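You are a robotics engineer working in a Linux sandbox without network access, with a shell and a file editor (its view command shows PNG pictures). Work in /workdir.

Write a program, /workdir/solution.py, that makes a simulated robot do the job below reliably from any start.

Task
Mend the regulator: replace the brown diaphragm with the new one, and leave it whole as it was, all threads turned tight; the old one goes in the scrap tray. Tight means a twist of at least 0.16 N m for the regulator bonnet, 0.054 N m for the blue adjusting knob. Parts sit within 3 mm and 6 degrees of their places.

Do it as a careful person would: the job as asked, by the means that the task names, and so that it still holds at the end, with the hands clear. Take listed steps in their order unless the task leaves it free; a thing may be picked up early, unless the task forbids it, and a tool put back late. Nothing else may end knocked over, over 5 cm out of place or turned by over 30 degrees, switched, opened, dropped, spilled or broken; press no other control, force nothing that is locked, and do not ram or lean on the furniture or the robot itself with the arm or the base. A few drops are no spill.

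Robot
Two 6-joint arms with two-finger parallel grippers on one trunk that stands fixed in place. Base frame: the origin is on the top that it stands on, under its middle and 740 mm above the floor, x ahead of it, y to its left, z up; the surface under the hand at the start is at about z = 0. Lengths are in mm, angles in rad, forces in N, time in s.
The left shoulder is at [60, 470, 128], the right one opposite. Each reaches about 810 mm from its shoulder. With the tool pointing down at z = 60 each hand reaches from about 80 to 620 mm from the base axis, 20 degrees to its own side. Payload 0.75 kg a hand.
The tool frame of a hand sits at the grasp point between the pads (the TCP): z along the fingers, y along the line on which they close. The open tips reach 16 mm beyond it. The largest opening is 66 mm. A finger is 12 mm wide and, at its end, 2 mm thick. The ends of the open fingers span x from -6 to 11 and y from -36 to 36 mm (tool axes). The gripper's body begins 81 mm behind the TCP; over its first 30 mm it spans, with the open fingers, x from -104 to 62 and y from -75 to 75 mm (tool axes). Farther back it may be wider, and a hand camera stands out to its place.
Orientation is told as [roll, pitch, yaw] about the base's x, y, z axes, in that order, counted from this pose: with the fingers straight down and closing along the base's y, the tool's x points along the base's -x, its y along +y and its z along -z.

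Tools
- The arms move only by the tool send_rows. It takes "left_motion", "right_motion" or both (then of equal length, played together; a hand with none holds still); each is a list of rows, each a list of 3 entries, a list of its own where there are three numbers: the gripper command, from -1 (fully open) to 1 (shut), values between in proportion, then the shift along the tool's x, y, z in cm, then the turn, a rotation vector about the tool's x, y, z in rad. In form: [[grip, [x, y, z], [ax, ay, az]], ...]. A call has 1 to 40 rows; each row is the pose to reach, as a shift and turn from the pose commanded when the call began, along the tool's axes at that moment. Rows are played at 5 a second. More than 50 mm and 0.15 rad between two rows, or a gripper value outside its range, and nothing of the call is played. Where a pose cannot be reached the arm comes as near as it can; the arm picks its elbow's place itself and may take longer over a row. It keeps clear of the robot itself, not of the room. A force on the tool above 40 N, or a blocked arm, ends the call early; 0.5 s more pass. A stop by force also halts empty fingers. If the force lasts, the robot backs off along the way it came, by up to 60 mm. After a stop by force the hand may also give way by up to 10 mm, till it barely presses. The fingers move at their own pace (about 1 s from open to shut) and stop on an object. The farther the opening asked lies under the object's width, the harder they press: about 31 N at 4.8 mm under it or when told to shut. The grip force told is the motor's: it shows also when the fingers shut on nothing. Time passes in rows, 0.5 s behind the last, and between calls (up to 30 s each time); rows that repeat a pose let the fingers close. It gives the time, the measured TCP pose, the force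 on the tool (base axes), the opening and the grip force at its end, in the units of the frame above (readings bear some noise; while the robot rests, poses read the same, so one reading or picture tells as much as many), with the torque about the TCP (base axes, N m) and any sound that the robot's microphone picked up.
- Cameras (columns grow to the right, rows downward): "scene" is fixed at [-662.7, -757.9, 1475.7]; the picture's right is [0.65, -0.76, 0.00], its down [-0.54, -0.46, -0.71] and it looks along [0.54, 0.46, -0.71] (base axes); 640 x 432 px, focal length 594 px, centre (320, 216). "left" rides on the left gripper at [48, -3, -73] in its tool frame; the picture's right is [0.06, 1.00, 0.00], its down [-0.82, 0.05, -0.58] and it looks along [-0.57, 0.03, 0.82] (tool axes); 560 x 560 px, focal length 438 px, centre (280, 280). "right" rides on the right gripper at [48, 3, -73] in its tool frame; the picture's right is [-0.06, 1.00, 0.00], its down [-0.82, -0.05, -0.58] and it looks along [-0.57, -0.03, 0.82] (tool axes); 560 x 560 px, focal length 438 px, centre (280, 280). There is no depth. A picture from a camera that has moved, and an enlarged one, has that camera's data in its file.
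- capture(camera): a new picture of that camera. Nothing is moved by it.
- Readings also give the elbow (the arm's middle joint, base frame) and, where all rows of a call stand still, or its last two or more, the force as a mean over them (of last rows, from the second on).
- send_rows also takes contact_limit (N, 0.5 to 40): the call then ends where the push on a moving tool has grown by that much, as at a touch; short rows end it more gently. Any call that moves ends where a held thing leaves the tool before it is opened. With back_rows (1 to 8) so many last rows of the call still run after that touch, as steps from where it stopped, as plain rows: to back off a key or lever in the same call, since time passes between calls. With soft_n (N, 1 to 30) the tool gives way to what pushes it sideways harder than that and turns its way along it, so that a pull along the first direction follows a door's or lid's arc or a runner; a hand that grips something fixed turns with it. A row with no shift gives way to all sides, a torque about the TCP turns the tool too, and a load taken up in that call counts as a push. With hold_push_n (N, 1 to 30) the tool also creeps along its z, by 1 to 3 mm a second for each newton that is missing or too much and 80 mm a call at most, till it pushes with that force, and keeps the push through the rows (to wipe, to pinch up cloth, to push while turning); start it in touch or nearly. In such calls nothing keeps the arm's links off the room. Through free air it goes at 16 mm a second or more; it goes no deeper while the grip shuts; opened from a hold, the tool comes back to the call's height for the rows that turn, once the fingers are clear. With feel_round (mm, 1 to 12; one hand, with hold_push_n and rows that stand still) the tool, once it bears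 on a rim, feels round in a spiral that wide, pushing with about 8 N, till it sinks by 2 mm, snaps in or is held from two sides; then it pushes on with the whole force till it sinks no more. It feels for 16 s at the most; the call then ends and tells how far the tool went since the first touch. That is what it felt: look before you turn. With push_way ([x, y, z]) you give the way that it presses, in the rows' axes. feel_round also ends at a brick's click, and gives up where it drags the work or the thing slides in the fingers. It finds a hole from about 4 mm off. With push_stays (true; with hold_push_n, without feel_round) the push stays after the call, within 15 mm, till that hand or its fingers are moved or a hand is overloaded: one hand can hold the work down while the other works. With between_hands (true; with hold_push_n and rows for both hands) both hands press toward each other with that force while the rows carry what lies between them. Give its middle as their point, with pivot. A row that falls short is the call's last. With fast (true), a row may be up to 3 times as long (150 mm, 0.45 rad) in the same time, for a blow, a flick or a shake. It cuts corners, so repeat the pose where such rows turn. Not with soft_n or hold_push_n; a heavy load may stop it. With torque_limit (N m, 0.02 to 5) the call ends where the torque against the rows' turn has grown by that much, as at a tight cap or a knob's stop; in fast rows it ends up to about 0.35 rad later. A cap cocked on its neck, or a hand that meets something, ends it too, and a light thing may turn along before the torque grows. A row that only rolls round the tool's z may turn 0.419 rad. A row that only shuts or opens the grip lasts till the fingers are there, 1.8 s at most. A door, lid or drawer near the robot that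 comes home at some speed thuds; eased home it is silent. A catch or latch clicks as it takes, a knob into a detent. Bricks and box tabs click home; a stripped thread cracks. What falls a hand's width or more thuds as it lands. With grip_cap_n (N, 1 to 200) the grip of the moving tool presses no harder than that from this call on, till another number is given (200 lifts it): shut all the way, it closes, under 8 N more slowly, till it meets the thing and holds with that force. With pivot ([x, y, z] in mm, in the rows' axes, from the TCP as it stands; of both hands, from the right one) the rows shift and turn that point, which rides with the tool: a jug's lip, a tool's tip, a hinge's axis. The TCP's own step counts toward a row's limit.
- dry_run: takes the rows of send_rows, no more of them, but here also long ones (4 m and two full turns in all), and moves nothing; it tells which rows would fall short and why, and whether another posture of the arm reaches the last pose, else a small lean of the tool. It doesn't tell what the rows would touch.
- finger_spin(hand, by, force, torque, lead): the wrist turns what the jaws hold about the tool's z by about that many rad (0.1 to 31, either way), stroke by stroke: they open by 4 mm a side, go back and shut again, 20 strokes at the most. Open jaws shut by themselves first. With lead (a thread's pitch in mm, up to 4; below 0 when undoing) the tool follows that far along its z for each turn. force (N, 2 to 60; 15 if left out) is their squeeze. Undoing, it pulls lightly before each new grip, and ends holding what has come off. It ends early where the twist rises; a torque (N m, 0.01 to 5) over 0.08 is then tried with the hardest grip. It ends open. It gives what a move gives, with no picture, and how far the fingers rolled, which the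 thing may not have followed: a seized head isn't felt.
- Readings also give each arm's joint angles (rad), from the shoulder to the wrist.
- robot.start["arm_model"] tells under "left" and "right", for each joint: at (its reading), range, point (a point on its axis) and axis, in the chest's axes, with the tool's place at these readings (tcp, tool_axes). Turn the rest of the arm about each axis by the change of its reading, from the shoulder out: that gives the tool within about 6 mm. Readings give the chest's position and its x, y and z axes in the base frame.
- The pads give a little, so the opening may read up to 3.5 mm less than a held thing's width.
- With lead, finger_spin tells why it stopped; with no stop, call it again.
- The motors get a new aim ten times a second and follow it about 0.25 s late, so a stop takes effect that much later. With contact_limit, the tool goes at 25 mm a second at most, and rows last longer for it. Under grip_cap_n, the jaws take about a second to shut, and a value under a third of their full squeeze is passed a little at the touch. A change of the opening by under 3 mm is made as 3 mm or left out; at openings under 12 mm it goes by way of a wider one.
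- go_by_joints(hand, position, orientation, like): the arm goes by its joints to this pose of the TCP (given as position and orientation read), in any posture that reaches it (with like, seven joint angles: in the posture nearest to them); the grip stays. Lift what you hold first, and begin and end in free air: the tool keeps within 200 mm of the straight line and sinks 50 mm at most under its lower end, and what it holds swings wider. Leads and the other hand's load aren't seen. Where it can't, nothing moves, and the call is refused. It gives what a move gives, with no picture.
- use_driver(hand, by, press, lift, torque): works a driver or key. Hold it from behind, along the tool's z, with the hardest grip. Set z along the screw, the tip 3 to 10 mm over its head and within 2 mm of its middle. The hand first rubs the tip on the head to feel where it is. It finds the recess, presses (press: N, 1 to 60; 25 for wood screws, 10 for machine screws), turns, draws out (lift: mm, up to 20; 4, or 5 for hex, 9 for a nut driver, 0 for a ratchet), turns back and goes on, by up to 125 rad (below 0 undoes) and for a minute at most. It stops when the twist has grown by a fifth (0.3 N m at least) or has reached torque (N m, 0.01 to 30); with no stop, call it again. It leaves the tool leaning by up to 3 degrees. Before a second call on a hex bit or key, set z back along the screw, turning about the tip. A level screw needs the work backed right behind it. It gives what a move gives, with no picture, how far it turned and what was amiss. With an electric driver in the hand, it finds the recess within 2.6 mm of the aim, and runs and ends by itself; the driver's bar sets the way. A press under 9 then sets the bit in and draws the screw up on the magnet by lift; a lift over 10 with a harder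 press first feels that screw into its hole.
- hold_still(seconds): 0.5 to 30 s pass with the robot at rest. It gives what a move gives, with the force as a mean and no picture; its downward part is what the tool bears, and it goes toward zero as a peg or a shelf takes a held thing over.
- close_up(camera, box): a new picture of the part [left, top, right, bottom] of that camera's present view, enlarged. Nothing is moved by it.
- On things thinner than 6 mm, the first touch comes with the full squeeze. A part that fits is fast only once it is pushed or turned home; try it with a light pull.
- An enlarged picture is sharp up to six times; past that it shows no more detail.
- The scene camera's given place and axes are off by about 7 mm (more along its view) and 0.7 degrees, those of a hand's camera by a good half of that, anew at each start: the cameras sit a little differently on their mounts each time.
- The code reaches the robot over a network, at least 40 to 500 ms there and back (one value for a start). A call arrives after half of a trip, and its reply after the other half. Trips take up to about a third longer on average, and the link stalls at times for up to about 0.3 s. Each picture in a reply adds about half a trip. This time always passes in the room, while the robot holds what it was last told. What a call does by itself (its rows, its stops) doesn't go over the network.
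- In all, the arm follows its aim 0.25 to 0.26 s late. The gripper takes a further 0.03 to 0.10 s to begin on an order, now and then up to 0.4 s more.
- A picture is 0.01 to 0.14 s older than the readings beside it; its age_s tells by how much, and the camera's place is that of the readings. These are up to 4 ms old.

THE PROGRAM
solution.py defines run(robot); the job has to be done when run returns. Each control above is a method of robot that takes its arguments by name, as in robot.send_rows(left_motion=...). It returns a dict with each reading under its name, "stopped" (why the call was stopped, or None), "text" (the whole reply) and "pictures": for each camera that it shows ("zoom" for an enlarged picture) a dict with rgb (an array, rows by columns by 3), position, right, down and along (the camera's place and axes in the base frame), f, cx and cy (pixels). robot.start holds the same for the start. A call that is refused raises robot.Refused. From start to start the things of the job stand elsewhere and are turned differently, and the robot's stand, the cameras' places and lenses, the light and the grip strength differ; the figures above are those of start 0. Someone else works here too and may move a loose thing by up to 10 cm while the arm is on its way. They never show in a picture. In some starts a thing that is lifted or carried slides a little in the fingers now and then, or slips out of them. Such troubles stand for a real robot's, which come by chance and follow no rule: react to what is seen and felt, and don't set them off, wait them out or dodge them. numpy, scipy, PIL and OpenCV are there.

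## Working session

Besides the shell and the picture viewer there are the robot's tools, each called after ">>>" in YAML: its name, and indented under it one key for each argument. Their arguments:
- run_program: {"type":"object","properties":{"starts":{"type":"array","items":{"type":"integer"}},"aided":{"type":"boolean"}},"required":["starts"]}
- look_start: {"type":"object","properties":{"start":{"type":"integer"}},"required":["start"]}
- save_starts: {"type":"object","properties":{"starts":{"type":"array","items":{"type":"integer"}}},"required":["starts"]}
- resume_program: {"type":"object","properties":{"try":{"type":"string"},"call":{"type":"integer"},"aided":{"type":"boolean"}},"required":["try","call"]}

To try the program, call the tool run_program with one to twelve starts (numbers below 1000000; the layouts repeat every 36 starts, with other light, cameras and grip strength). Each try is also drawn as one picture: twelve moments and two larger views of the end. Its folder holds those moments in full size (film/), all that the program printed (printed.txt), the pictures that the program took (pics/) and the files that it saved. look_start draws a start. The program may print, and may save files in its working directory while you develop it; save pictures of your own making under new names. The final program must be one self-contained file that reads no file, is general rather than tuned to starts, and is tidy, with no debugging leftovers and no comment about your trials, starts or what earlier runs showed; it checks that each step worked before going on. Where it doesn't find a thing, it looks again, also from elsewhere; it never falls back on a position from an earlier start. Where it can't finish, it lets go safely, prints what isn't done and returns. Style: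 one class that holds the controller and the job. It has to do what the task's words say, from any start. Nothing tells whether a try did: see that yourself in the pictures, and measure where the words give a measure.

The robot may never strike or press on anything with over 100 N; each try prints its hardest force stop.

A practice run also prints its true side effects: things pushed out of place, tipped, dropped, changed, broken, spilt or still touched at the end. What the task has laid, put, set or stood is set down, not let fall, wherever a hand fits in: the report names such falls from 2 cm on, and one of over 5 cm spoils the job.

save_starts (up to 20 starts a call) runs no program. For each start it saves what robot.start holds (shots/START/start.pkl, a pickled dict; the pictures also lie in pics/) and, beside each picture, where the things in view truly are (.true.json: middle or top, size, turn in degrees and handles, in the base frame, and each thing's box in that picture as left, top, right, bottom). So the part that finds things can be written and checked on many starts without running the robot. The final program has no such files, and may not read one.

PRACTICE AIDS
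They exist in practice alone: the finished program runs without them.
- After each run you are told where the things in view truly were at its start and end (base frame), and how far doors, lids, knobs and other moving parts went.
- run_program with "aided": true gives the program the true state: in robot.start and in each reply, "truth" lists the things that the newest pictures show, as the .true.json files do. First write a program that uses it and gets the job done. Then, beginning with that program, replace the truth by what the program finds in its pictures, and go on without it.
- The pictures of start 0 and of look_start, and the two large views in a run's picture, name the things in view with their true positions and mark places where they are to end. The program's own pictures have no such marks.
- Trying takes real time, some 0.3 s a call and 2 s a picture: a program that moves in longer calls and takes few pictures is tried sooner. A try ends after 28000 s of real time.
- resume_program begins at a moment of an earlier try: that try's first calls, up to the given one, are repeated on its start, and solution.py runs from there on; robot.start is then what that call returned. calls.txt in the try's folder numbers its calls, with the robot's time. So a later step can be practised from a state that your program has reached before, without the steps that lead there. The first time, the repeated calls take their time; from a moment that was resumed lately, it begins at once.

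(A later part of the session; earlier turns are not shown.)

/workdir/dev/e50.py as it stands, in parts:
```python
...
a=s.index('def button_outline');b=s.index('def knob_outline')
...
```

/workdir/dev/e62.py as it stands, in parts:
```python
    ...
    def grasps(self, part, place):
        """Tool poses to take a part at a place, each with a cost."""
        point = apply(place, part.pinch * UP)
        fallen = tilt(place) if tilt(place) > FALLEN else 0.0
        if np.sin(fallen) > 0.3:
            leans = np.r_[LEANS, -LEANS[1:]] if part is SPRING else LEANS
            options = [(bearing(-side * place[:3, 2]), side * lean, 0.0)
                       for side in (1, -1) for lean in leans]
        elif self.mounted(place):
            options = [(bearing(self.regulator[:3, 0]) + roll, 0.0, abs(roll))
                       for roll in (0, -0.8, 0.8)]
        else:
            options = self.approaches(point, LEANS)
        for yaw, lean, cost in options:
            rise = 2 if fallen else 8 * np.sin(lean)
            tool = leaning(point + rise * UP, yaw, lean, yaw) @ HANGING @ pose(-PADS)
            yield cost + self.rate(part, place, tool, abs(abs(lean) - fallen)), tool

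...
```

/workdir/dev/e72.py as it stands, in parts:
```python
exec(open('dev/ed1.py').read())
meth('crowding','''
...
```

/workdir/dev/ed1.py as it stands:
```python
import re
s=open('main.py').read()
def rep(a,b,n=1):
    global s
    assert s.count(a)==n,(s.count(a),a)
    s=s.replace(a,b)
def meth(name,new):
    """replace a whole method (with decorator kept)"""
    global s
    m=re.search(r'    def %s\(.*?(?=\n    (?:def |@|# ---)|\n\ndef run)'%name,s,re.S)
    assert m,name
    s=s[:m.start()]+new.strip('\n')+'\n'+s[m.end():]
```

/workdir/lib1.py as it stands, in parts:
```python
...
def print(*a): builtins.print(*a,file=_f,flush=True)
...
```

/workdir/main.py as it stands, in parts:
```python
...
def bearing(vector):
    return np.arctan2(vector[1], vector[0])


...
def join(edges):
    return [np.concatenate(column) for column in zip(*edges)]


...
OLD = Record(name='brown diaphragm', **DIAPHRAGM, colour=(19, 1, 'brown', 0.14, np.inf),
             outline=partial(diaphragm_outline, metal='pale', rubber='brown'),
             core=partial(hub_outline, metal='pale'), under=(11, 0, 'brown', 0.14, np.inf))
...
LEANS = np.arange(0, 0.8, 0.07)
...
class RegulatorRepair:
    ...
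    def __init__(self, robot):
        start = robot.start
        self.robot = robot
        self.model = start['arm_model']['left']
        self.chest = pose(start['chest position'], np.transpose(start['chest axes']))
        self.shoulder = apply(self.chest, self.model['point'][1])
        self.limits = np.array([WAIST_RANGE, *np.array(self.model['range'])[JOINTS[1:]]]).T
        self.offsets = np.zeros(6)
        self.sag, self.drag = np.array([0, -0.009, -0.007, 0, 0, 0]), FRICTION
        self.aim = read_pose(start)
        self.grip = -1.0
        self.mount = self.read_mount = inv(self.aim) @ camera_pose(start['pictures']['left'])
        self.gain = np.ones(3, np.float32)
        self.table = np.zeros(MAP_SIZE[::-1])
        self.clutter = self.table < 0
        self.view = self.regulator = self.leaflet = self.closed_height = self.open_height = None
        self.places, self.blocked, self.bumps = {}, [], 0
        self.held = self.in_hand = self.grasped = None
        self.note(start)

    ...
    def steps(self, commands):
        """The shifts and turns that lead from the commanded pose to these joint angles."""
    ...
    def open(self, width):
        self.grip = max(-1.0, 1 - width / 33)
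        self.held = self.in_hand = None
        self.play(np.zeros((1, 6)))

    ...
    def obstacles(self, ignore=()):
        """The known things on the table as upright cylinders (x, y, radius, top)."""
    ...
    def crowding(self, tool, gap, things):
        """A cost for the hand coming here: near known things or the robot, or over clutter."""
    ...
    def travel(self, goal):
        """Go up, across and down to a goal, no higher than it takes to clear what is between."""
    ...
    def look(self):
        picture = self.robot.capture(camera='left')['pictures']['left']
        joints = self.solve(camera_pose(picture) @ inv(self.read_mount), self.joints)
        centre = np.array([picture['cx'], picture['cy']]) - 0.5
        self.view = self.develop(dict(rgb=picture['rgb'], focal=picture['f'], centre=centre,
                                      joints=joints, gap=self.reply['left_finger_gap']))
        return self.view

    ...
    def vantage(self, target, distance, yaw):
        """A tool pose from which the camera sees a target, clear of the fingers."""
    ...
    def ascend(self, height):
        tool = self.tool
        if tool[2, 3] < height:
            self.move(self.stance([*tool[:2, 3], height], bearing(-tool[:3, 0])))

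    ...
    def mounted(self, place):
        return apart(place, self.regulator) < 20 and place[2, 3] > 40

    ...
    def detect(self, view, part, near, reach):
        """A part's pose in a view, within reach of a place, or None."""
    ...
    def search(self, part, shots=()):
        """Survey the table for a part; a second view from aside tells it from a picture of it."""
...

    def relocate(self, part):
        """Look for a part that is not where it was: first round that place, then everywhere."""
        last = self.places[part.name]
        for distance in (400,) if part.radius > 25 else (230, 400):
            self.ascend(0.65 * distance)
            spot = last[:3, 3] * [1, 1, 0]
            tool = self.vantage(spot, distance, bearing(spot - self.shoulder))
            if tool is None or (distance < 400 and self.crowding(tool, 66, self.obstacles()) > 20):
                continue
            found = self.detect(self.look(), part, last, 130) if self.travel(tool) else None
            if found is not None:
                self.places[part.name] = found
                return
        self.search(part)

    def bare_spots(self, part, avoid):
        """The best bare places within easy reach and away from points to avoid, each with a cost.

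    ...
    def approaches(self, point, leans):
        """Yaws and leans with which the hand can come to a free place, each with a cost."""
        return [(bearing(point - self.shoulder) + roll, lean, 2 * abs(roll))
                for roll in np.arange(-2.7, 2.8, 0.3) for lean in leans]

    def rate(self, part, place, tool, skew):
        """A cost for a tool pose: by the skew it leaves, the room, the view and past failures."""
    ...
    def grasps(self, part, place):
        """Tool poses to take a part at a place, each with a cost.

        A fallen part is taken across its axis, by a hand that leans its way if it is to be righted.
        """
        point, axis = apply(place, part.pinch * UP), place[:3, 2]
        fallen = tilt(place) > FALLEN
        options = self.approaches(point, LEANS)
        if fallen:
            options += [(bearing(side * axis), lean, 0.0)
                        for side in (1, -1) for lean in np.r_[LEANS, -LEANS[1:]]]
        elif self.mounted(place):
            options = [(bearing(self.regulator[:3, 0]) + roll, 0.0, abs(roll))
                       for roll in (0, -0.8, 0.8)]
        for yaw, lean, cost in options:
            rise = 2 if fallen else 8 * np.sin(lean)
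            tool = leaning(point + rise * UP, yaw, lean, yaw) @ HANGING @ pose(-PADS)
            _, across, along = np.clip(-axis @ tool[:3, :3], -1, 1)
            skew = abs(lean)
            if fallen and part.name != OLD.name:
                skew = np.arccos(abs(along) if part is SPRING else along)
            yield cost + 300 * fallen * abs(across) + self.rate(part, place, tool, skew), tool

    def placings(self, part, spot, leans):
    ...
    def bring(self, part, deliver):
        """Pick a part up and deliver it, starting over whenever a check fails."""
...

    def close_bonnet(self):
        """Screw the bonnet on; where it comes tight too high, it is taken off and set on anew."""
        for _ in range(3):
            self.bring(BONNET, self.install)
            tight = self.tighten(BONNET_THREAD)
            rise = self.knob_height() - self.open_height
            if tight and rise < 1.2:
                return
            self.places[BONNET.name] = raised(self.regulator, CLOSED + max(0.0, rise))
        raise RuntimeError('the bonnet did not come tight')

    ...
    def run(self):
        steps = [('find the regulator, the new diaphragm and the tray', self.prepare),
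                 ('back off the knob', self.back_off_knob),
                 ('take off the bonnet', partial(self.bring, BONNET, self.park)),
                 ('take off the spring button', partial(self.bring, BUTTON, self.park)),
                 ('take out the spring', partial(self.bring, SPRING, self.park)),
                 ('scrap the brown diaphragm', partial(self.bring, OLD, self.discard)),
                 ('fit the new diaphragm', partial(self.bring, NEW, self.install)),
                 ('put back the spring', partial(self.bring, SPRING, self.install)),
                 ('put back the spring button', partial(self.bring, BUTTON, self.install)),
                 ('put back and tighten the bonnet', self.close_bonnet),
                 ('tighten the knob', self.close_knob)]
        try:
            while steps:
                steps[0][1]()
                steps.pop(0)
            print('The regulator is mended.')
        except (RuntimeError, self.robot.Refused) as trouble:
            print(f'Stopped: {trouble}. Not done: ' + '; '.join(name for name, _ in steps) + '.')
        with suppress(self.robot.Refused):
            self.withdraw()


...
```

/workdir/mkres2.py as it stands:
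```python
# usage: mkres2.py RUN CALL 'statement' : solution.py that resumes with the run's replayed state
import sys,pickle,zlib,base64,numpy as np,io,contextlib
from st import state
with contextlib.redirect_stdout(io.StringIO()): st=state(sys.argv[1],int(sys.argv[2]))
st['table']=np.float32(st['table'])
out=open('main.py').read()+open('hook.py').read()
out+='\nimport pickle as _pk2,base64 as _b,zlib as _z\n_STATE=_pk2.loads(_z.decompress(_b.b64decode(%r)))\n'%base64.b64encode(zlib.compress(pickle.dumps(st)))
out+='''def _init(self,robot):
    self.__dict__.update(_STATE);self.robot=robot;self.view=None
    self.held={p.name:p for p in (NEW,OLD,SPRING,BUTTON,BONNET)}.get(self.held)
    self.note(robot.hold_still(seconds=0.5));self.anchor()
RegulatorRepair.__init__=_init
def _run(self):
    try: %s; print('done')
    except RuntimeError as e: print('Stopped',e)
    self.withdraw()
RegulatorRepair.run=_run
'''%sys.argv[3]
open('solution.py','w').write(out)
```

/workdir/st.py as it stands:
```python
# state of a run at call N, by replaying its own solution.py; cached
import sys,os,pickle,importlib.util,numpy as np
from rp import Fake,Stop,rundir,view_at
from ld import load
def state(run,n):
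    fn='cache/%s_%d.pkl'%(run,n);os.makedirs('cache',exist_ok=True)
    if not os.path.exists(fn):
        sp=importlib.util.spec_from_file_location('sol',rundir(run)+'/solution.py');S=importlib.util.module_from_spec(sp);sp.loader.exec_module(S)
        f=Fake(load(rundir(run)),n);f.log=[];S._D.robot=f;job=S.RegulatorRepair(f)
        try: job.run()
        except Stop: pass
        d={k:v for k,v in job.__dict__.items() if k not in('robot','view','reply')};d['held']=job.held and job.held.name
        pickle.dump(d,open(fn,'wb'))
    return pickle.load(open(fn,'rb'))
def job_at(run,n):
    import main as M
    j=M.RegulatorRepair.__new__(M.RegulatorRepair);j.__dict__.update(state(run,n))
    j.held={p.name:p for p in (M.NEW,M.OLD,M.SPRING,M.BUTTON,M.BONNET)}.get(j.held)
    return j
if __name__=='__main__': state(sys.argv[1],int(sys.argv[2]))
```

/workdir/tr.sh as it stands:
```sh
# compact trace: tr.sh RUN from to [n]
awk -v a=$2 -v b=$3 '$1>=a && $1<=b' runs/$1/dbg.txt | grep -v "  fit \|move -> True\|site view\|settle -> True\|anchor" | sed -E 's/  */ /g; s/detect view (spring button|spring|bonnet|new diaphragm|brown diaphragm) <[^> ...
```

View /workdir/v/a.jpg

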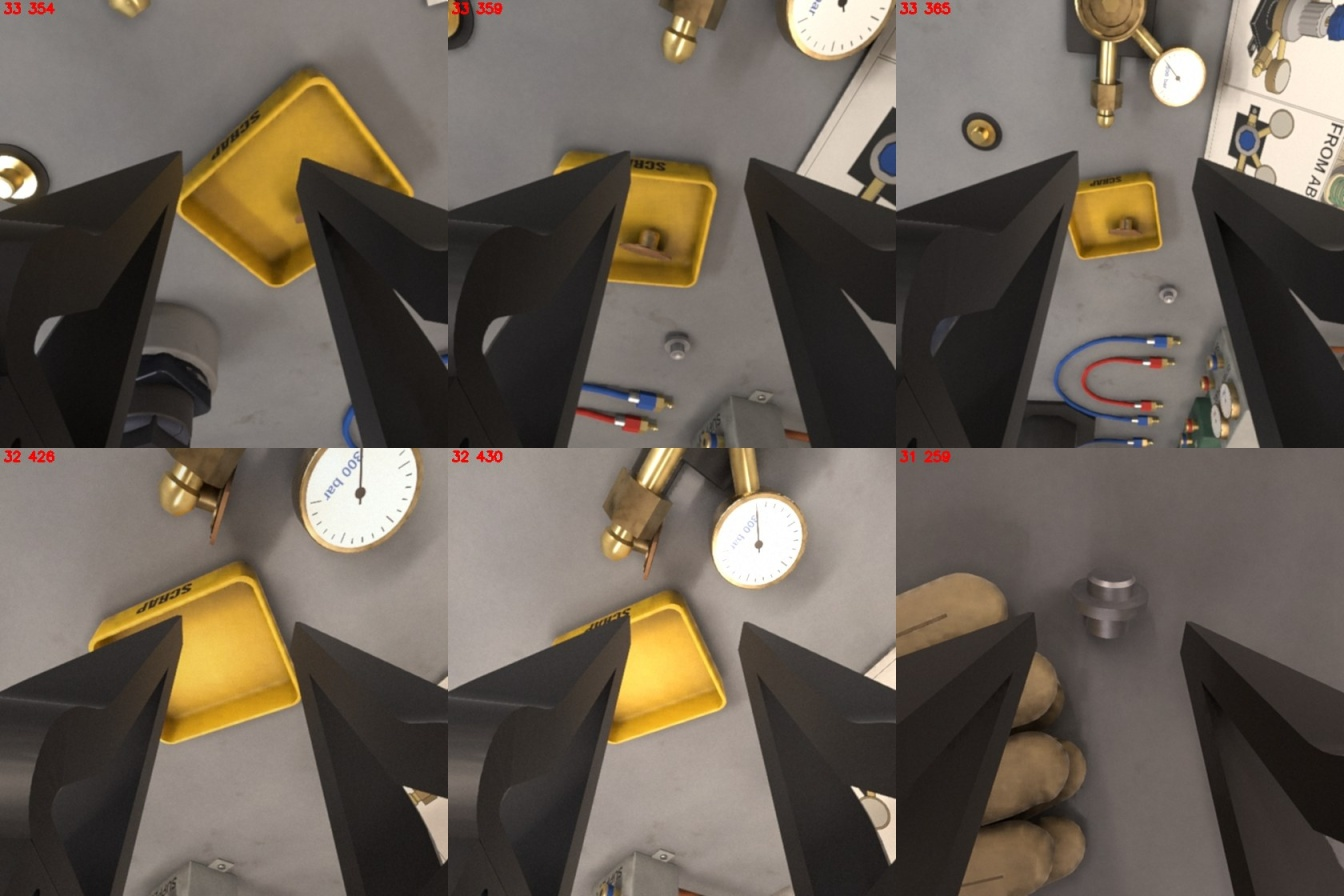

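```bash
cd /workdir && cat > dev/e73.py <<'EOF'
exec(open('dev/ed1.py').read())
meth('relocate','''
    def relocate(self, part):
        """Look for a part that is not where it was: first round that place, then everywhere."""
        last = self.places[part.name]
        spot = last[:3, 3] * [1, 1, 0]
        sights = [(230, 0.0), (400, 0.0), (300, 1.4), (300, -1.4)]
        for distance, roll in sights if part.radius < 25 else sights[1:2]:
            self.ascend(0.65 * distance)
            tool = self.vantage(spot, distance, bearing(spot - self.shoulder) + roll)
            if tool is None or (distance < 400 and self.crowding(tool, 66, self.obstacles()) > 20):
                continue
            found = self.detect(self.look(), part, last, 130) if self.travel(tool) else None
            if found is not None:
                self.places[part.name] = found
                return
        self.search(part)
''')
rep("""        options = self.approaches(point, LEANS)
        if fallen:
            options += [(bearing(side * axis), lean, 0.0)
                        for side in (1, -1) for lean in np.r_[LEANS, -LEANS[1:]]]
""","""        leans = np.r_[LEANS, -LEANS[1:]]
        options = self.approaches(point, leans)
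        if fallen:
            options += [(bearing(side * axis), lean, 0.0) for side in (1, -1) for lean in leans]
""")
rep("rise = 2 if fallen else 8 * np.sin(lean)","rise = 2 if fallen else 8 * abs(np.sin(lean))")
rep("""            yield cost + 300 * fallen * abs(across) + self.rate(part, place, tool, skew), tool
""","""            cost += 300 * abs(across) if fallen else 60 * (lean < 0)
            yield cost + self.rate(part, place, tool, skew), tool
""")
rep('''    def close_bonnet(self):''','''    def scrap(self):
        """Put the brown diaphragm in the tray; if it gets lost on the way, the repair goes on."""
        try:
            self.bring(OLD, self.discard)
        except RuntimeError as trouble:
            place = self.places.get(OLD.name)
            if self.held or self.bumps > 2 or (place is not None and self.mounted(place)):
                raise
            self.omitted.append(f'see that the brown diaphragm is in the tray ({trouble})')

    def close_bonnet(self):''')
rep("('scrap the brown diaphragm', partial(self.bring, OLD, self.discard)),","('scrap the brown diaphragm', self.scrap),")
rep("""                steps.pop(0)
            print('The regulator is mended.')
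        except (RuntimeError, self.robot.Refused) as trouble:
            print(f'Stopped: {trouble}. Not done: ' + '; '.join(name for name, _ in steps) + '.')
""","""                steps.pop(0)
        except (RuntimeError, self.robot.Refused) as trouble:
            print(f'Stopped: {trouble}.')
        undone = self.omitted + [name for name, _ in steps]
        print('Not done: ' + '; '.join(undone) + '.' if undone else 'The regulator is mended.')
""")
rep("self.places, self.blocked, self.bumps = {}, [], 0","self.places, self.blocked, self.omitted, self.bumps = {}, [], [], 0")
open('main.py','w').write(s)
EOF
python dev/e73.py; awk 'length>100' main.py; (python st.py 065_start227 423 >/dev/null & python st.py 065_start233 358 > /dev/null & wait); python mkres2.py 065_start227 423 'self.omitted=[];self.relocate(SPRING);self.bring(SPRING,self.park)'
```

```text
(no output)
```

>>> resume_program:
  try: "065_start227"
  call: 423
  aided: true

```text
start 227: the program ran to its end; ended at 873 s after 57 calls; force stops 0; side effects: none; picture: runs/066_start227/film.png
truly, at the start (base frame, mm): new diaphragm middle [83.0, 223.0, 9.0], turned -119.0 degrees; regulator bonnet middle [200.0, 320.0, 84.0], turned -90.0 degrees; blue adjusting knob middle [200.0, 320.0, 129.0], turned -90.0 degrees; scrap tray top [208.0, 124.0, 4.0], turned 6.0 degrees; leaflet middle [439.0, 266.0, 133.0], turned -84.0 degrees; red hose plug middle [318.0, -360.0, 9.0], turned -90.0 degrees; hose chart middle [580.0, -450.0, 148.0], turned -90.0 degrees; red hose middle [225.0, -287.0, 5.0]; red hose plug middle [318.0, -215.0, 9.0], turned -90.0 degrees; work gloves middle [468.0, 726.0, 13.0], turned -170.0 degrees; blue hose plug middle [318.0, -155.0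, 9.0], turned -90.0 degrees
truly, at the end (base frame, mm): new diaphragm middle [283.0, 577.0, 9.0], turned 42.0 degrees; green spring middle [315.0, -19.0, 16.0], turned 111.0 degrees; regulator bonnet middle [265.0, 737.0, 32.0], turned 66.0 degrees; brown diaphragm middle [200.0, 320.0, 66.0], turned -90.0 degrees; scrap tray top [219.0, 122.0, 4.0], turned 7.0 degrees; scrap tray middle [219.0, 122.0, 15.0], turned 7.0 degrees; blue hose plug middle [318.0, -155.0, 9.0], turned -90.0 degrees; red hose plug middle [318.0, -215.0, 9.0], turned -90.0 degrees; red hose plug middle [318.0, -360.0, 9.0], turned -90.0 degrees; hose chart middle [580.0, -450.0, 148.0], turned -90.0 degrees; leaflet middle [439.0, 266.0, 133.0], turned -84.0 degrees; red hose middle [225.0, -287.0, 5.0]
done
calls 58 t 872.6 cpu 11 MB 362
```

```bash
cd /workdir && sh tr.sh 066_start227 0 60 100 100 | grep -E "choose|release ->|inspect -> True|pick ->" | head; python mkres2.py 065_start233 358 'self.omitted=[];self.scrap();print(self.omitted);self.bring(NEW,self.install)'
```

```text
 15 choose -> <[178 487. 29] t-32 y8> 
 28 < pick -> True 
 29 inspect -> True in_hand [-12 -0 29] axis [32 0] place <[178 487 9] t3 y8>
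 30 choose -> <[305 -18 32] t-32 y160> 
 43 inspect -> True in_hand [-12 0 28 ] axis [33 -0. ] place <[309 -18. 32] t3 y160>
 45 inspect -> True in_hand [-12 0 28] axis [33 0] place <[310 -17 5] t2 y159>
 52 < release -> <[311 -15 -5. ] t0 y160> 
```

>>> resume_program:
  try: "065_start233"
  call: 358
  aided: true

```text
start 233: the program ran to its end; ended at 820 s after 101 calls; force stops 0; side effects: none; picture: runs/067_start233/film.png
truly, at the start (base frame, mm): new diaphragm middle [15.0, 186.0, 9.0], turned 165.0 degrees; regulator bonnet middle [150.0, 320.0, 84.0], turned -90.0 degrees; blue adjusting knob middle [150.0, 320.0, 129.0], turned -90.0 degrees; scrap tray top [166.0, 94.0, 4.0], turned -166.0 degrees; leaflet middle [354.0, 363.0, 133.0], turned -88.0 degrees; hose chart middle [530.0, -450.0, 148.0], turned -90.0 degrees; red hose plug middle [268.0, -360.0, 9.0], turned -90.0 degrees; red hose middle [175.0, -287.0, 5.0]; work gloves middle [418.0, 726.0, 13.0], turned -170.0 degrees; red hose plug middle [268.0, -215.0, 9.0], turned -90.0 degrees; blue hose plug middle [268.0, -155.0, 9.0], turned -90.0 degrees
truly, at the end (base frame, mm): new diaphragm middle [150.0, 320.0, 66.0], turned 80.0 degrees; spring button middle [257.0, -43.0, 10.0], turned -153.0 degrees; regulator bonnet middle [183.0, 673.0, 32.0], turned 162.0 degrees; blue adjusting knob middle [183.0, 673.0, 80.0], turned 160.0 degrees; brown diaphragm middle [182.0, 80.0, 15.0], turned -83.0 degrees; scrap tray top [166.0, 94.0, 4.0], turned -166.0 degrees; leaflet middle [354.0, 363.0, 133.0], turned -88.0 degrees; hose chart middle [530.0, -450.0, 148.0], turned -90.0 degrees; red hose plug middle [268.0, -360.0, 9.0], turned -90.0 degrees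; scrap tray middle [166.0, 94.0, 15.0], turned -166.0 degrees; red hose middle [175.0, -287.0, 5.0]; red hose plug middle [268.0, -215.0, 9.0], turned -90.0 degrees; blue hose plug middle [268.0, -155.0, 9.0], turned -90.0 degrees
[]
done
calls 102 t 820.2 cpu 24 MB 365
```

```bash
cd /workdir && cp main.py old/main_068.py && cp main.py solution.py && python -c "import solution" && diff old/main_062.py main.py | grep '^>' | cut -c3- | head -90
```

```text
# The regulator: gauge faces, the side on which they and the inlet stand out, plate edges (from,
# to, points, height, bevel), and its bulk as level discs (x, y, z, radius).
FITTINGS = np.array([0.92, -0.39, 0.0])
        self.places, self.blocked, self.omitted, self.bumps = {}, [], [], 0
    def room(self, tool, gap, things):
        """How near the hand, coming to this pose, and the arm get to any of these things."""
        hand = apply(tool, np.r_[self.hull(gap), self.hull(gap) - 30 * UP])
        return min(clearance(hand, things), clearance(self.limbs(tool), things) - LIMB_RADIUS)

        hand = apply(tool, np.r_[self.hull(gap), self.hull(gap) - 30 * UP])
        body = hand[:len(HULL)]
        room = min(self.room(tool, gap, things), body[:, 2].min() - 10,
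                   clearance(hand, np.r_[MAST, [(*self.shoulder[:2], 90, 400)]]))
        if norm(place[:3, 3] - self.shoulder) > REACH + 150 or self.on_leaflet(view, place):
            return True
    def on_leaflet(self, view, place):
        """Whether the sight line to a place ends on or behind the leaflet, with its drawings."""
        if self.leaflet is None:
            return False
        x, y, z = apply(inv(self.leaflet), np.linspace(view.camera[:3, 3], place[:3, 3], 40)).T
        return ((x > 10) & (abs(y) < 200) & (z < np.minimum(1.9 * x, 270))).any()

        spot = last[:3, 3] * [1, 1, 0]
        sights = [(230, 0.0), (400, 0.0), (300, 1.4), (300, -1.4)]
        for distance, roll in sights if part.radius < 25 else sights[1:2]:
            tool = self.vantage(spot, distance, bearing(spot - self.shoulder) + roll)
    def bare_spots(self, part, avoid):
        """The best bare places within easy reach and away from points to avoid, each with a cost.

        Places to which the way leads over the gauges or the inlet come last.
        """
        crossing = unit(apply(inv(self.regulator), cells)) @ FITTINGS
                 (10, abs(norm(reach, axis=1) - 375) - 180), (10, 110 - passage),
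                 (180, np.minimum(crossing, 0.2) + 0.1),
                 *((10, 160 - norm((cells - point)[:, :2], axis=1)) for point in avoid)]
        leans = np.r_[LEANS, -LEANS[1:]]
        options = self.approaches(point, leans)
            options += [(bearing(side * axis), lean, 0.0) for side in (1, -1) for lean in leans]
            rise = 2 if fallen else 8 * abs(np.sin(lean))
            cost += 300 * abs(across) if fallen else 60 * (lean < 0)
            yield cost + self.rate(part, place, tool, skew), tool
    def bars(self, part, grasp):
        """Whether the parked bonnet stands in the way of a grasp on another part."""
        place = self.places[BONNET.name]
        if part is BONNET or self.mounted(place):
            return False
        bonnet = np.array([(*place[:2, 3], BONNET.radius, BONNET.height)])
        return self.room(grasp, part.opening, bonnet) < 3

        if self.bars(part, grasp):
            self.bring(BONNET, partial(self.park, avoid=apply(grasp, [PADS, 0.7 * WRIST])))
            return False
    def park(self, part, avoid=()):
        options = [(cost + more, tool) for cost, spot in self.bare_spots(part, avoid)
    def scrap(self):
        """Put the brown diaphragm in the tray; if it gets lost on the way, the repair goes on."""
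        try:
            self.bring(OLD, self.discard)
        except RuntimeError as trouble:
            place = self.places.get(OLD.name)
            if self.held or self.bumps > 2 or (place is not None and self.mounted(place)):
                raise
            self.omitted.append(f'see that the brown diaphragm is in the tray ({trouble})')

                 ('scrap the brown diaphragm', self.scrap),
            print(f'Stopped: {trouble}.')
        undone = self.omitted + [name for name, _ in steps]
        print('Not done: ' + '; '.join(undone) + '.' if undone else 'The regulator is mended.')
```

>>> run_program:
  starts: [1065,1066,1067,1068,1069,1070,1071,1072,1073,1074,1075,1076]

```text
start 1065: the program ran to its end; ended at 810 s after 552 calls; force stops 0; side effects: none; picture: runs/068_start1065/film.png
truly, at the start (base frame, mm): new diaphragm middle [278.0, 22.0, 9.0], turned 161.0 degrees; regulator bonnet middle [300.0, 220.0, 84.0], turned -90.0 degrees; blue adjusting knob middle [300.0, 220.0, 129.0], turned -90.0 degrees; scrap tray top [386.0, -53.0, 4.0], turned -96.0 degrees; red hose middle [325.0, -387.0, 5.0]; red hose plug middle [418.0, -460.0, 9.0], turned -90.0 degrees; red hose plug middle [418.0, -315.0, 9.0], turned -90.0 degrees; blue hose plug middle [418.0, -255.0, 9.0], turned -90.0 degrees; leaflet middle [612.0, 172.0, 133.0], turned -92.0 degrees; hose chart middle [680.0, -550.0, 148.0], turned -90.0 degrees
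truly, at the end (base frame, mm): regulator bonnet middle [300.0, 220.0, 84.0], turned -11.0 degrees; blue adjusting knob middle [300.0, 220.0, 129.0], turned -11.0 degrees; brown diaphragm middle [388.0, -54.0, 13.0], turned -148.0 degrees; scrap tray top [386.0, -53.0, 4.0], turned -96.0 degrees; red hose middle [325.0, -387.0, 5.0]; red hose plug middle [418.0, -460.0, 9.0], turned -90.0 degrees; leaflet middle [612.0, 172.0, 133.0], turned -92.0 degrees; red hose plug middle [418.0, -315.0, 9.0], turned -90.0 degrees; scrap tray middle [386.0, -53.0, 15.0], turned -96.0 degrees; blue hose plug middle [418.0, -255.0, 9.0], turned -90.0 degrees; hose chart middle [680.0, -550.0, 148.0], turned -90.0 degrees
The regulator is mended.

start 1066: the program ran to its end; ended at 855 s after 532 calls; force stops 0; side effects: none; picture: runs/068_start1066/film.png
truly, at the start (base frame, mm): new diaphragm middle [284.0, -6.0, 9.0], turned -46.0 degrees; regulator bonnet middle [250.0, 170.0, 84.0], turned -90.0 degrees; blue adjusting knob middle [250.0, 170.0, 129.0], turned -90.0 degrees; scrap tray top [219.0, -134.0, 4.0], turned -110.0 degrees; red hose middle [275.0, -437.0, 5.0]; red hose plug middle [368.0, -510.0, 9.0], turned -90.0 degrees; red hose plug middle [368.0, -365.0, 9.0], turned -90.0 degrees; leaflet middle [570.0, 202.0, 133.0], turned -93.0 degrees; blue hose plug middle [368.0, -305.0, 9.0], turned -90.0 degrees; hose chart middle [630.0, -600.0, 148.0], turned -90.0 degrees
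truly, at the end (base frame, mm): regulator bonnet middle [250.0, 170.0, 84.0], turned 5.0 degrees; blue adjusting knob middle [250.0, 170.0, 129.0], turned 5.0 degrees; brown diaphragm middle [218.0, -138.0, 13.0], turned 131.0 degrees; scrap tray top [219.0, -134.0, 4.0], turned -110.0 degrees; red hose middle [275.0, -437.0, 5.0]; red hose plug middle [368.0, -510.0, 9.0], turned -90.0 degrees; red hose plug middle [368.0, -365.0, 9.0], turned -90.0 degrees; leaflet middle [570.0, 202.0, 133.0], turned -93.0 degrees; blue hose plug middle [368.0, -305.0, 9.0], turned -90.0 degrees; scrap tray middle [219.0, -134.0, 15.0], turned -110.0 degrees; hose chart middle [630.0, -600.0, 148.0], turned -90.0 degrees
The regulator is mended.

start 1067: the program ran to its end; ended at 1094 s after 613 calls; force stops 0; side effects: none; picture: runs/068_start1067/film.png
truly, at the start (base frame, mm): new diaphragm middle [280.0, -84.0, 9.0], turned 82.0 degrees; regulator bonnet middle [250.0, 220.0, 84.0], turned -90.0 degrees; blue adjusting knob middle [250.0, 220.0, 129.0], turned -90.0 degrees; scrap tray top [306.0, 62.0, 4.0], turned -148.0 degrees; red hose plug middle [368.0, -460.0, 9.0], turned -90.0 degrees; red hose middle [275.0, -387.0, 5.0]; leaflet middle [567.0, 263.0, 133.0], turned -93.0 degrees; red hose plug middle [368.0, -315.0, 9.0], turned -90.0 degrees; work gloves middle [518.0, 626.0, 13.0], turned -170.0 degrees; blue hose plug middle [368.0, -255.0, 9.0], turned -90.0 degrees; hose chart middle [630.0, -550.0, 148.0], turned -90.0 degrees
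truly, at the end (base frame, mm): regulator bonnet middle [250.0, 220.0, 84.0], turned -10.0 degrees; blue adjusting knob middle [250.0, 220.0, 129.0], turned -10.0 degrees; brown diaphragm middle [310.0, 64.0, 13.0], turned -132.0 degrees; scrap tray top [306.0, 62.0, 4.0], turned -148.0 degrees; scrap tray middle [306.0, 62.0, 15.0], turned -148.0 degrees; red hose plug middle [368.0, -460.0, 9.0], turned -90.0 degrees; red hose middle [275.0, -387.0, 5.0]; leaflet middle [567.0, 263.0, 133.0], turned -93.0 degrees; red hose plug middle [368.0, -315.0, 9.0], turned -90.0 degrees; blue hose plug middle [368.0, -255.0, 9.0], turned -90.0 degrees; hose chart middle [630.0, -550.0, 148.0], turned -90.0 degrees
The regulator is mended.

start 1068: the program ran to its end; ended at 903 s after 541 calls; force stops 0; side effects: none; picture: runs/068_start1068/film.png
truly, at the start (base frame, mm): new diaphragm middle [183.0, 98.0, 9.0], turned 57.0 degrees; regulator bonnet middle [250.0, 220.0, 84.0], turned -90.0 degrees; blue adjusting knob middle [250.0, 220.0, 129.0], turned -90.0 degrees; scrap tray top [310.0, 70.0, 4.0], turned -106.0 degrees; red hose plug middle [368.0, -460.0, 9.0], turned -90.0 degrees; red hose middle [275.0, -387.0, 5.0]; red hose plug middle [368.0, -315.0, 9.0], turned -90.0 degrees; blue hose plug middle [368.0, -255.0, 9.0], turned -90.0 degrees; leaflet middle [513.0, 150.0, 133.0], turned -91.0 degrees; hose chart middle [630.0, -550.0, 148.0], turned -90.0 degrees; scrap tray middle [310.0, 70.0, 15.0], turned -106.0 degrees
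truly, at the end (base frame, mm): regulator bonnet middle [250.0, 220.0, 84.0], turned -31.0 degrees; blue adjusting knob middle [250.0, 220.0, 129.0], turned -31.0 degrees; brown diaphragm middle [313.0, 70.0, 13.0], turned 132.0 degrees; scrap tray top [310.0, 70.0, 4.0], turned -106.0 degrees; scrap tray middle [310.0, 70.0, 15.0], turned -106.0 degrees; leaflet middle [513.0, 150.0, 133.0], turned -91.0 degrees; red hose plug middle [368.0, -460.0, 9.0], turned -90.0 degrees; red hose middle [275.0, -387.0, 5.0]; red hose plug middle [368.0, -315.0, 9.0], turned -90.0 degrees; blue hose plug middle [368.0, -255.0, 9.0], turned -90.0 degrees; hose chart middle [630.0, -550.0, 148.0], turned -90.0 degrees
The regulator is mended.

start 1069: the program ran to its end; ended at 827 s after 526 calls; force stops 0; side effects: none; picture: runs/068_start1069/film.png
truly, at the start (base frame, mm): new diaphragm middle [274.0, 179.0, 9.0], turned -60.0 degrees; regulator bonnet middle [250.0, 320.0, 84.0], turned -90.0 degrees; blue adjusting knob middle [250.0, 320.0, 129.0], turned -90.0 degrees; scrap tray top [268.0, 18.0, 4.0], turned -107.0 degrees; red hose plug middle [368.0, -360.0, 9.0], turned -90.0 degrees; red hose middle [275.0, -287.0, 5.0]; leaflet middle [539.0, 296.0, 133.0], turned -84.0 degrees; hose chart middle [630.0, -450.0, 148.0], turned -90.0 degrees; red hose plug middle [368.0, -215.0, 9.0], turned -90.0 degrees
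truly, at the end (base frame, mm): regulator bonnet middle [250.0, 320.0, 84.0], turned -42.0 degrees; blue adjusting knob middle [250.0, 320.0, 129.0], turned -42.0 degrees; brown diaphragm middle [267.0, 13.0, 13.0], turned 150.0 degrees; scrap tray top [268.0, 17.0, 4.0], turned -107.0 degrees; leaflet middle [539.0, 296.0, 133.0], turned -84.0 degrees; red hose plug middle [368.0, -360.0, 9.0], turned -90.0 degrees; red hose middle [275.0, -287.0, 5.0]; hose chart middle [630.0, -450.0, 148.0], turned -90.0 degrees; scrap tray middle [268.0, 17.0, 15.0], turned -107.0 degrees; red hose plug middle [368.0, -215.0, 9.0], turned -90.0 degrees
The regulator is mended.

start 1070: the program ran to its end; ended at 870 s after 551 calls; force stops 0; side effects: none; picture: runs/068_start1070/film.png
truly, at the start (base frame, mm): new diaphragm middle [174.0, 82.0, 9.0], turned 166.0 degrees; regulator bonnet middle [300.0, 120.0, 84.0], turned -90.0 degrees; blue adjusting knob middle [300.0, 120.0, 129.0], turned -90.0 degrees; scrap tray top [216.0, -51.0, 4.0], turned -67.0 degrees; scrap tray middle [216.0, -51.0, 15.0], turned -67.0 degrees; leaflet middle [574.0, 159.0, 133.0], turned -83.0 degrees; work gloves middle [568.0, 526.0, 13.0], turned -170.0 degrees
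truly, at the end (base frame, mm): regulator bonnet middle [300.0, 120.0, 84.0], turned 53.0 degrees; blue adjusting knob middle [300.0, 120.0, 129.0], turned 53.0 degrees; brown diaphragm middle [216.0, -51.0, 13.0], turned 150.0 degrees; scrap tray top [216.0, -51.0, 4.0], turned -67.0 degrees; red hose middle [325.0, -487.0, 5.0]; red hose plug middle [418.0, -415.0, 9.0], turned -90.0 degrees; red hose plug middle [418.0, -560.0, 9.0], turned -90.0 degrees; scrap tray middle [216.0, -51.0, 15.0], turned -67.0 degrees; blue hose plug middle [418.0, -355.0, 9.0], turned -90.0 degrees; leaflet middle [574.0, 159.0, 133.0], turned -83.0 degrees
The regulator is mended.

start 1071: the program ran to its end; ended at 882 s after 595 calls; force stops 0; side effects: none; picture: runs/068_start1071/film.png
truly, at the start (base frame, mm): new diaphragm middle [302.0, -123.0, 9.0], turned -154.0 degrees; regulator bonnet middle [250.0, 70.0, 84.0], turned -90.0 degrees; blue adjusting knob middle [250.0, 70.0, 129.0], turned -90.0 degrees; scrap tray top [131.0, 88.0, 4.0], turned 153.0 degrees; scrap tray middle [131.0, 88.0, 15.0], turned 153.0 degrees; leaflet middle [558.0, 45.0, 133.0], turned -84.0 degrees; blue hose plug middle [368.0, -405.0, 9.0], turned -90.0 degrees; work gloves middle [518.0, 476.0, 13.0], turned -170.0 degrees
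truly, at the end (base frame, mm): regulator bonnet middle [250.0, 70.0, 84.0], turned -23.0 degrees; blue adjusting knob middle [250.0, 70.0, 129.0], turned -23.0 degrees; brown diaphragm middle [132.0, 82.0, 13.0], turned 76.0 degrees; scrap tray top [131.0, 87.0, 4.0], turned 153.0 degrees; scrap tray middle [131.0, 87.0, 15.0], turned 153.0 degrees; red hose middle [275.0, -537.0, 5.0]; red hose plug middle [368.0, -465.0, 9.0], turned -90.0 degrees; blue hose plug middle [368.0, -405.0, 9.0], turned -90.0 degrees; red hose plug middle [368.0, -610.0, 9.0], turned -90.0 degrees; leaflet middle [558.0, 45.0, 133.0], turned -84.0 degrees
The regulator is mended.

start 1072: the program ran to its end; ended at 956 s after 541 calls; force stops 0; side effects: none; picture: runs/068_start1072/film.png
truly, at the start (base frame, mm): new diaphragm middle [210.0, -66.0, 9.0], turned -143.0 degrees; regulator bonnet middle [250.0, 70.0, 84.0], turned -90.0 degrees; blue adjusting knob middle [250.0, 70.0, 129.0], turned -90.0 degrees; scrap tray top [347.0, -117.0, 4.0], turned -104.0 degrees; scrap tray middle [347.0, -117.0, 15.0], turned -104.0 degrees; leaflet middle [556.0, 61.0, 133.0], turned -91.0 degrees
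truly, at the end (base frame, mm): regulator bonnet middle [250.0, 70.0, 84.0], turned 21.0 degrees; blue adjusting knob middle [250.0, 70.0, 129.0], turned 21.0 degrees; brown diaphragm middle [348.0, -117.0, 13.0], turned 178.0 degrees; scrap tray top [347.0, -117.0, 4.0], turned -104.0 degrees; red hose middle [275.0, -537.0, 5.0]; red hose plug middle [368.0, -465.0, 9.0], turned -90.0 degrees; blue hose plug middle [368.0, -405.0, 9.0], turned -90.0 degrees; red hose plug middle [368.0, -610.0, 9.0], turned -90.0 degrees; scrap tray middle [347.0, -117.0, 15.0], turned -104.0 degrees; leaflet middle [556.0, 61.0, 133.0], turned -91.0 degrees; hose chart middle [630.0, -700.0, 148.0], turned -90.0 degrees
The regulator is mended.

start 1073: the program ran to its end; ended at 860 s after 521 calls; force stops 0; side effects: none; picture: runs/068_start1073/film.png
truly, at the start (base frame, mm): new diaphragm middle [378.0, 172.0, 9.0], turned -12.0 degrees; regulator bonnet middle [300.0, 320.0, 84.0], turned -90.0 degrees; blue adjusting knob middle [300.0, 320.0, 129.0], turned -90.0 degrees; scrap tray top [337.0, -6.0, 4.0], turned -121.0 degrees; red hose plug middle [418.0, -360.0, 9.0], turned -90.0 degrees; red hose middle [325.0, -287.0, 5.0]; leaflet middle [603.0, 281.0, 133.0], turned -97.0 degrees; red hose plug middle [418.0, -215.0, 9.0], turned -90.0 degrees; hose chart middle [680.0, -450.0, 148.0], turned -90.0 degrees
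truly, at the end (base frame, mm): regulator bonnet middle [300.0, 320.0, 84.0], turned 27.0 degrees; blue adjusting knob middle [300.0, 320.0, 129.0], turned 27.0 degrees; brown diaphragm middle [336.0, -5.0, 13.0], turned 156.0 degrees; scrap tray top [337.0, -6.0, 4.0], turned -121.0 degrees; leaflet middle [603.0, 281.0, 133.0], turned -97.0 degrees; red hose plug middle [418.0, -360.0, 9.0], turned -90.0 degrees; red hose middle [325.0, -287.0, 5.0]; scrap tray middle [337.0, -6.0, 15.0], turned -121.0 degrees; red hose plug middle [418.0, -215.0, 9.0], turned -90.0 degrees; hose chart middle [680.0, -450.0, 148.0], turned -90.0 degrees
The regulator is mended.

start 1074: the program ran to its end; ended at 908 s after 605 calls; force stops 0; side effects: none; picture: runs/068_start1074/film.png
truly, at the start (base frame, mm): new diaphragm middle [140.0, 35.0, 9.0], turned -149.0 degrees; regulator bonnet middle [200.0, 120.0, 84.0], turned -90.0 degrees; blue adjusting knob middle [200.0, 120.0, 129.0], turned -90.0 degrees; scrap tray top [247.0, -130.0, 4.0], turned -57.0 degrees; red hose plug middle [318.0, -415.0, 9.0], turned -90.0 degrees; red hose plug middle [318.0, -560.0, 9.0], turned -90.0 degrees; red hose middle [225.0, -487.0, 5.0]; blue hose plug middle [318.0, -355.0, 9.0], turned -90.0 degrees; leaflet middle [512.0, 71.0, 133.0], turned -91.0 degrees; hose chart middle [580.0, -650.0, 148.0], turned -90.0 degrees; work gloves middle [468.0, 526.0, 13.0], turned -170.0 degrees
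truly, at the end (base frame, mm): regulator bonnet middle [200.0, 120.0, 84.0], turned 22.0 degrees; blue adjusting knob middle [200.0, 120.0, 129.0], turned 22.0 degrees; brown diaphragm middle [248.0, -134.0, 13.0], turned 144.0 degrees; scrap tray top [247.0, -130.0, 4.0], turned -57.0 degrees; red hose plug middle [318.0, -415.0, 9.0], turned -90.0 degrees; red hose plug middle [318.0, -560.0, 9.0], turned -90.0 degrees; red hose middle [225.0, -487.0, 5.0]; blue hose plug middle [318.0, -355.0, 9.0], turned -90.0 degrees; leaflet middle [512.0, 71.0, 133.0], turned -91.0 degrees; scrap tray middle [247.0, -130.0, 15.0], turned -57.0 degrees; hose chart middle [580.0, -650.0, 148.0], turned -90.0 degrees
The regulator is mended.

start 1075: the program ran to its end; ended at 812 s after 517 calls; force stops 0; side effects: none; picture: runs/068_start1075/film.png
truly, at the start (base frame, mm): new diaphragm middle [246.0, 133.0, 9.0], turned 6.0 degrees; regulator bonnet middle [300.0, 270.0, 84.0], turned -90.0 degrees; blue adjusting knob middle [300.0, 270.0, 129.0], turned -90.0 degrees; scrap tray top [298.0, -36.0, 4.0], turned -79.0 degrees; red hose plug middle [418.0, -410.0, 9.0], turned -90.0 degrees; red hose middle [325.0, -337.0, 5.0]; leaflet middle [603.0, 307.0, 133.0], turned -82.0 degrees; red hose plug middle [418.0, -265.0, 9.0], turned -90.0 degrees; work gloves middle [568.0, 676.0, 13.0], turned -170.0 degrees; blue hose plug middle [418.0, -205.0, 9.0], turned -90.0 degrees; hose chart middle [680.0, -500.0, 148.0], turned -90.0 degrees
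truly, at the end (base frame, mm): regulator bonnet middle [300.0, 270.0, 84.0], turned 30.0 degrees; blue adjusting knob middle [300.0, 270.0, 129.0], turned 30.0 degrees; brown diaphragm middle [298.0, -35.0, 13.0], turned 159.0 degrees; scrap tray top [298.0, -36.0, 4.0], turned -79.0 degrees; red hose plug middle [418.0, -410.0, 9.0], turned -90.0 degrees; leaflet middle [603.0, 307.0, 133.0], turned -82.0 degrees; red hose middle [325.0, -337.0, 5.0]; red hose plug middle [418.0, -265.0, 9.0], turned -90.0 degrees; scrap tray middle [298.0, -36.0, 15.0], turned -79.0 degrees; blue hose plug middle [418.0, -205.0, 9.0], turned -90.0 degrees; hose chart middle [680.0, -500.0, 148.0], turned -90.0 degrees
The regulator is mended.

start 1076: the program ran to its end; ended at 980 s after 606 calls; force stops 0; side effects: none; picture: runs/068_start1076/film.png
truly, at the start (base frame, mm): regulator bonnet middle [200.0, 320.0, 84.0], turned -90.0 degrees; blue adjusting knob middle [200.0, 320.0, 129.0], turned -90.0 degrees; scrap tray top [267.0, 80.0, 4.0], turned -114.0 degrees; leaflet middle [491.0, 256.0, 133.0], turned -101.0 degrees; red hose plug middle [318.0, -360.0, 9.0], turned -90.0 degrees; hose chart middle [580.0, -450.0, 148.0], turned -90.0 degrees; red hose middle [225.0, -287.0, 5.0]; scrap tray middle [267.0, 80.0, 15.0], turned -114.0 degrees; red hose plug middle [318.0, -215.0, 9.0], turned -90.0 degrees
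truly, at the end (base frame, mm): regulator bonnet middle [200.0, 320.0, 84.0], turned -35.0 degrees; blue adjusting knob middle [200.0, 320.0, 129.0], turned -35.0 degrees; brown diaphragm middle [269.0, 81.0, 13.0], turned 144.0 degrees; scrap tray top [267.0, 80.0, 4.0], turned -114.0 degrees; red hose plug middle [318.0, -360.0, 9.0], turned -90.0 degrees; leaflet middle [491.0, 256.0, 133.0], turned -101.0 degrees; scrap tray middle [267.0, 80.0, 15.0], turned -114.0 degrees; hose chart middle [580.0, -450.0, 148.0], turned -90.0 degrees; red hose middle [225.0, -287.0, 5.0]; red hose plug middle [318.0, -215.0, 9.0], turned -90.0 degrees
The regulator is mended.
```

```bash
cd /workdir && cat > t54.py <<'EOF'
import cv2,glob,sys,numpy as np
ims=[]
for d in sorted(glob.glob('runs/%s_start*'%sys.argv[1])):
    im=cv2.imread(d+'/film.png')[600:1000,23:616];im=cv2.resize(im,(400,270),interpolation=cv2.INTER_AREA);cv2.putText(im,d[-4:],(4,18),0,.6,(0,0,255),2);ims.append(im)
cv2.imwrite('v/a.jpg',np.vstack([np.hstack(ims[i:i+4]) for i in range(0,12,4)]))
EOF
python t54.py 068; cmp solution.py main.py && echo same
```

```text
same
```

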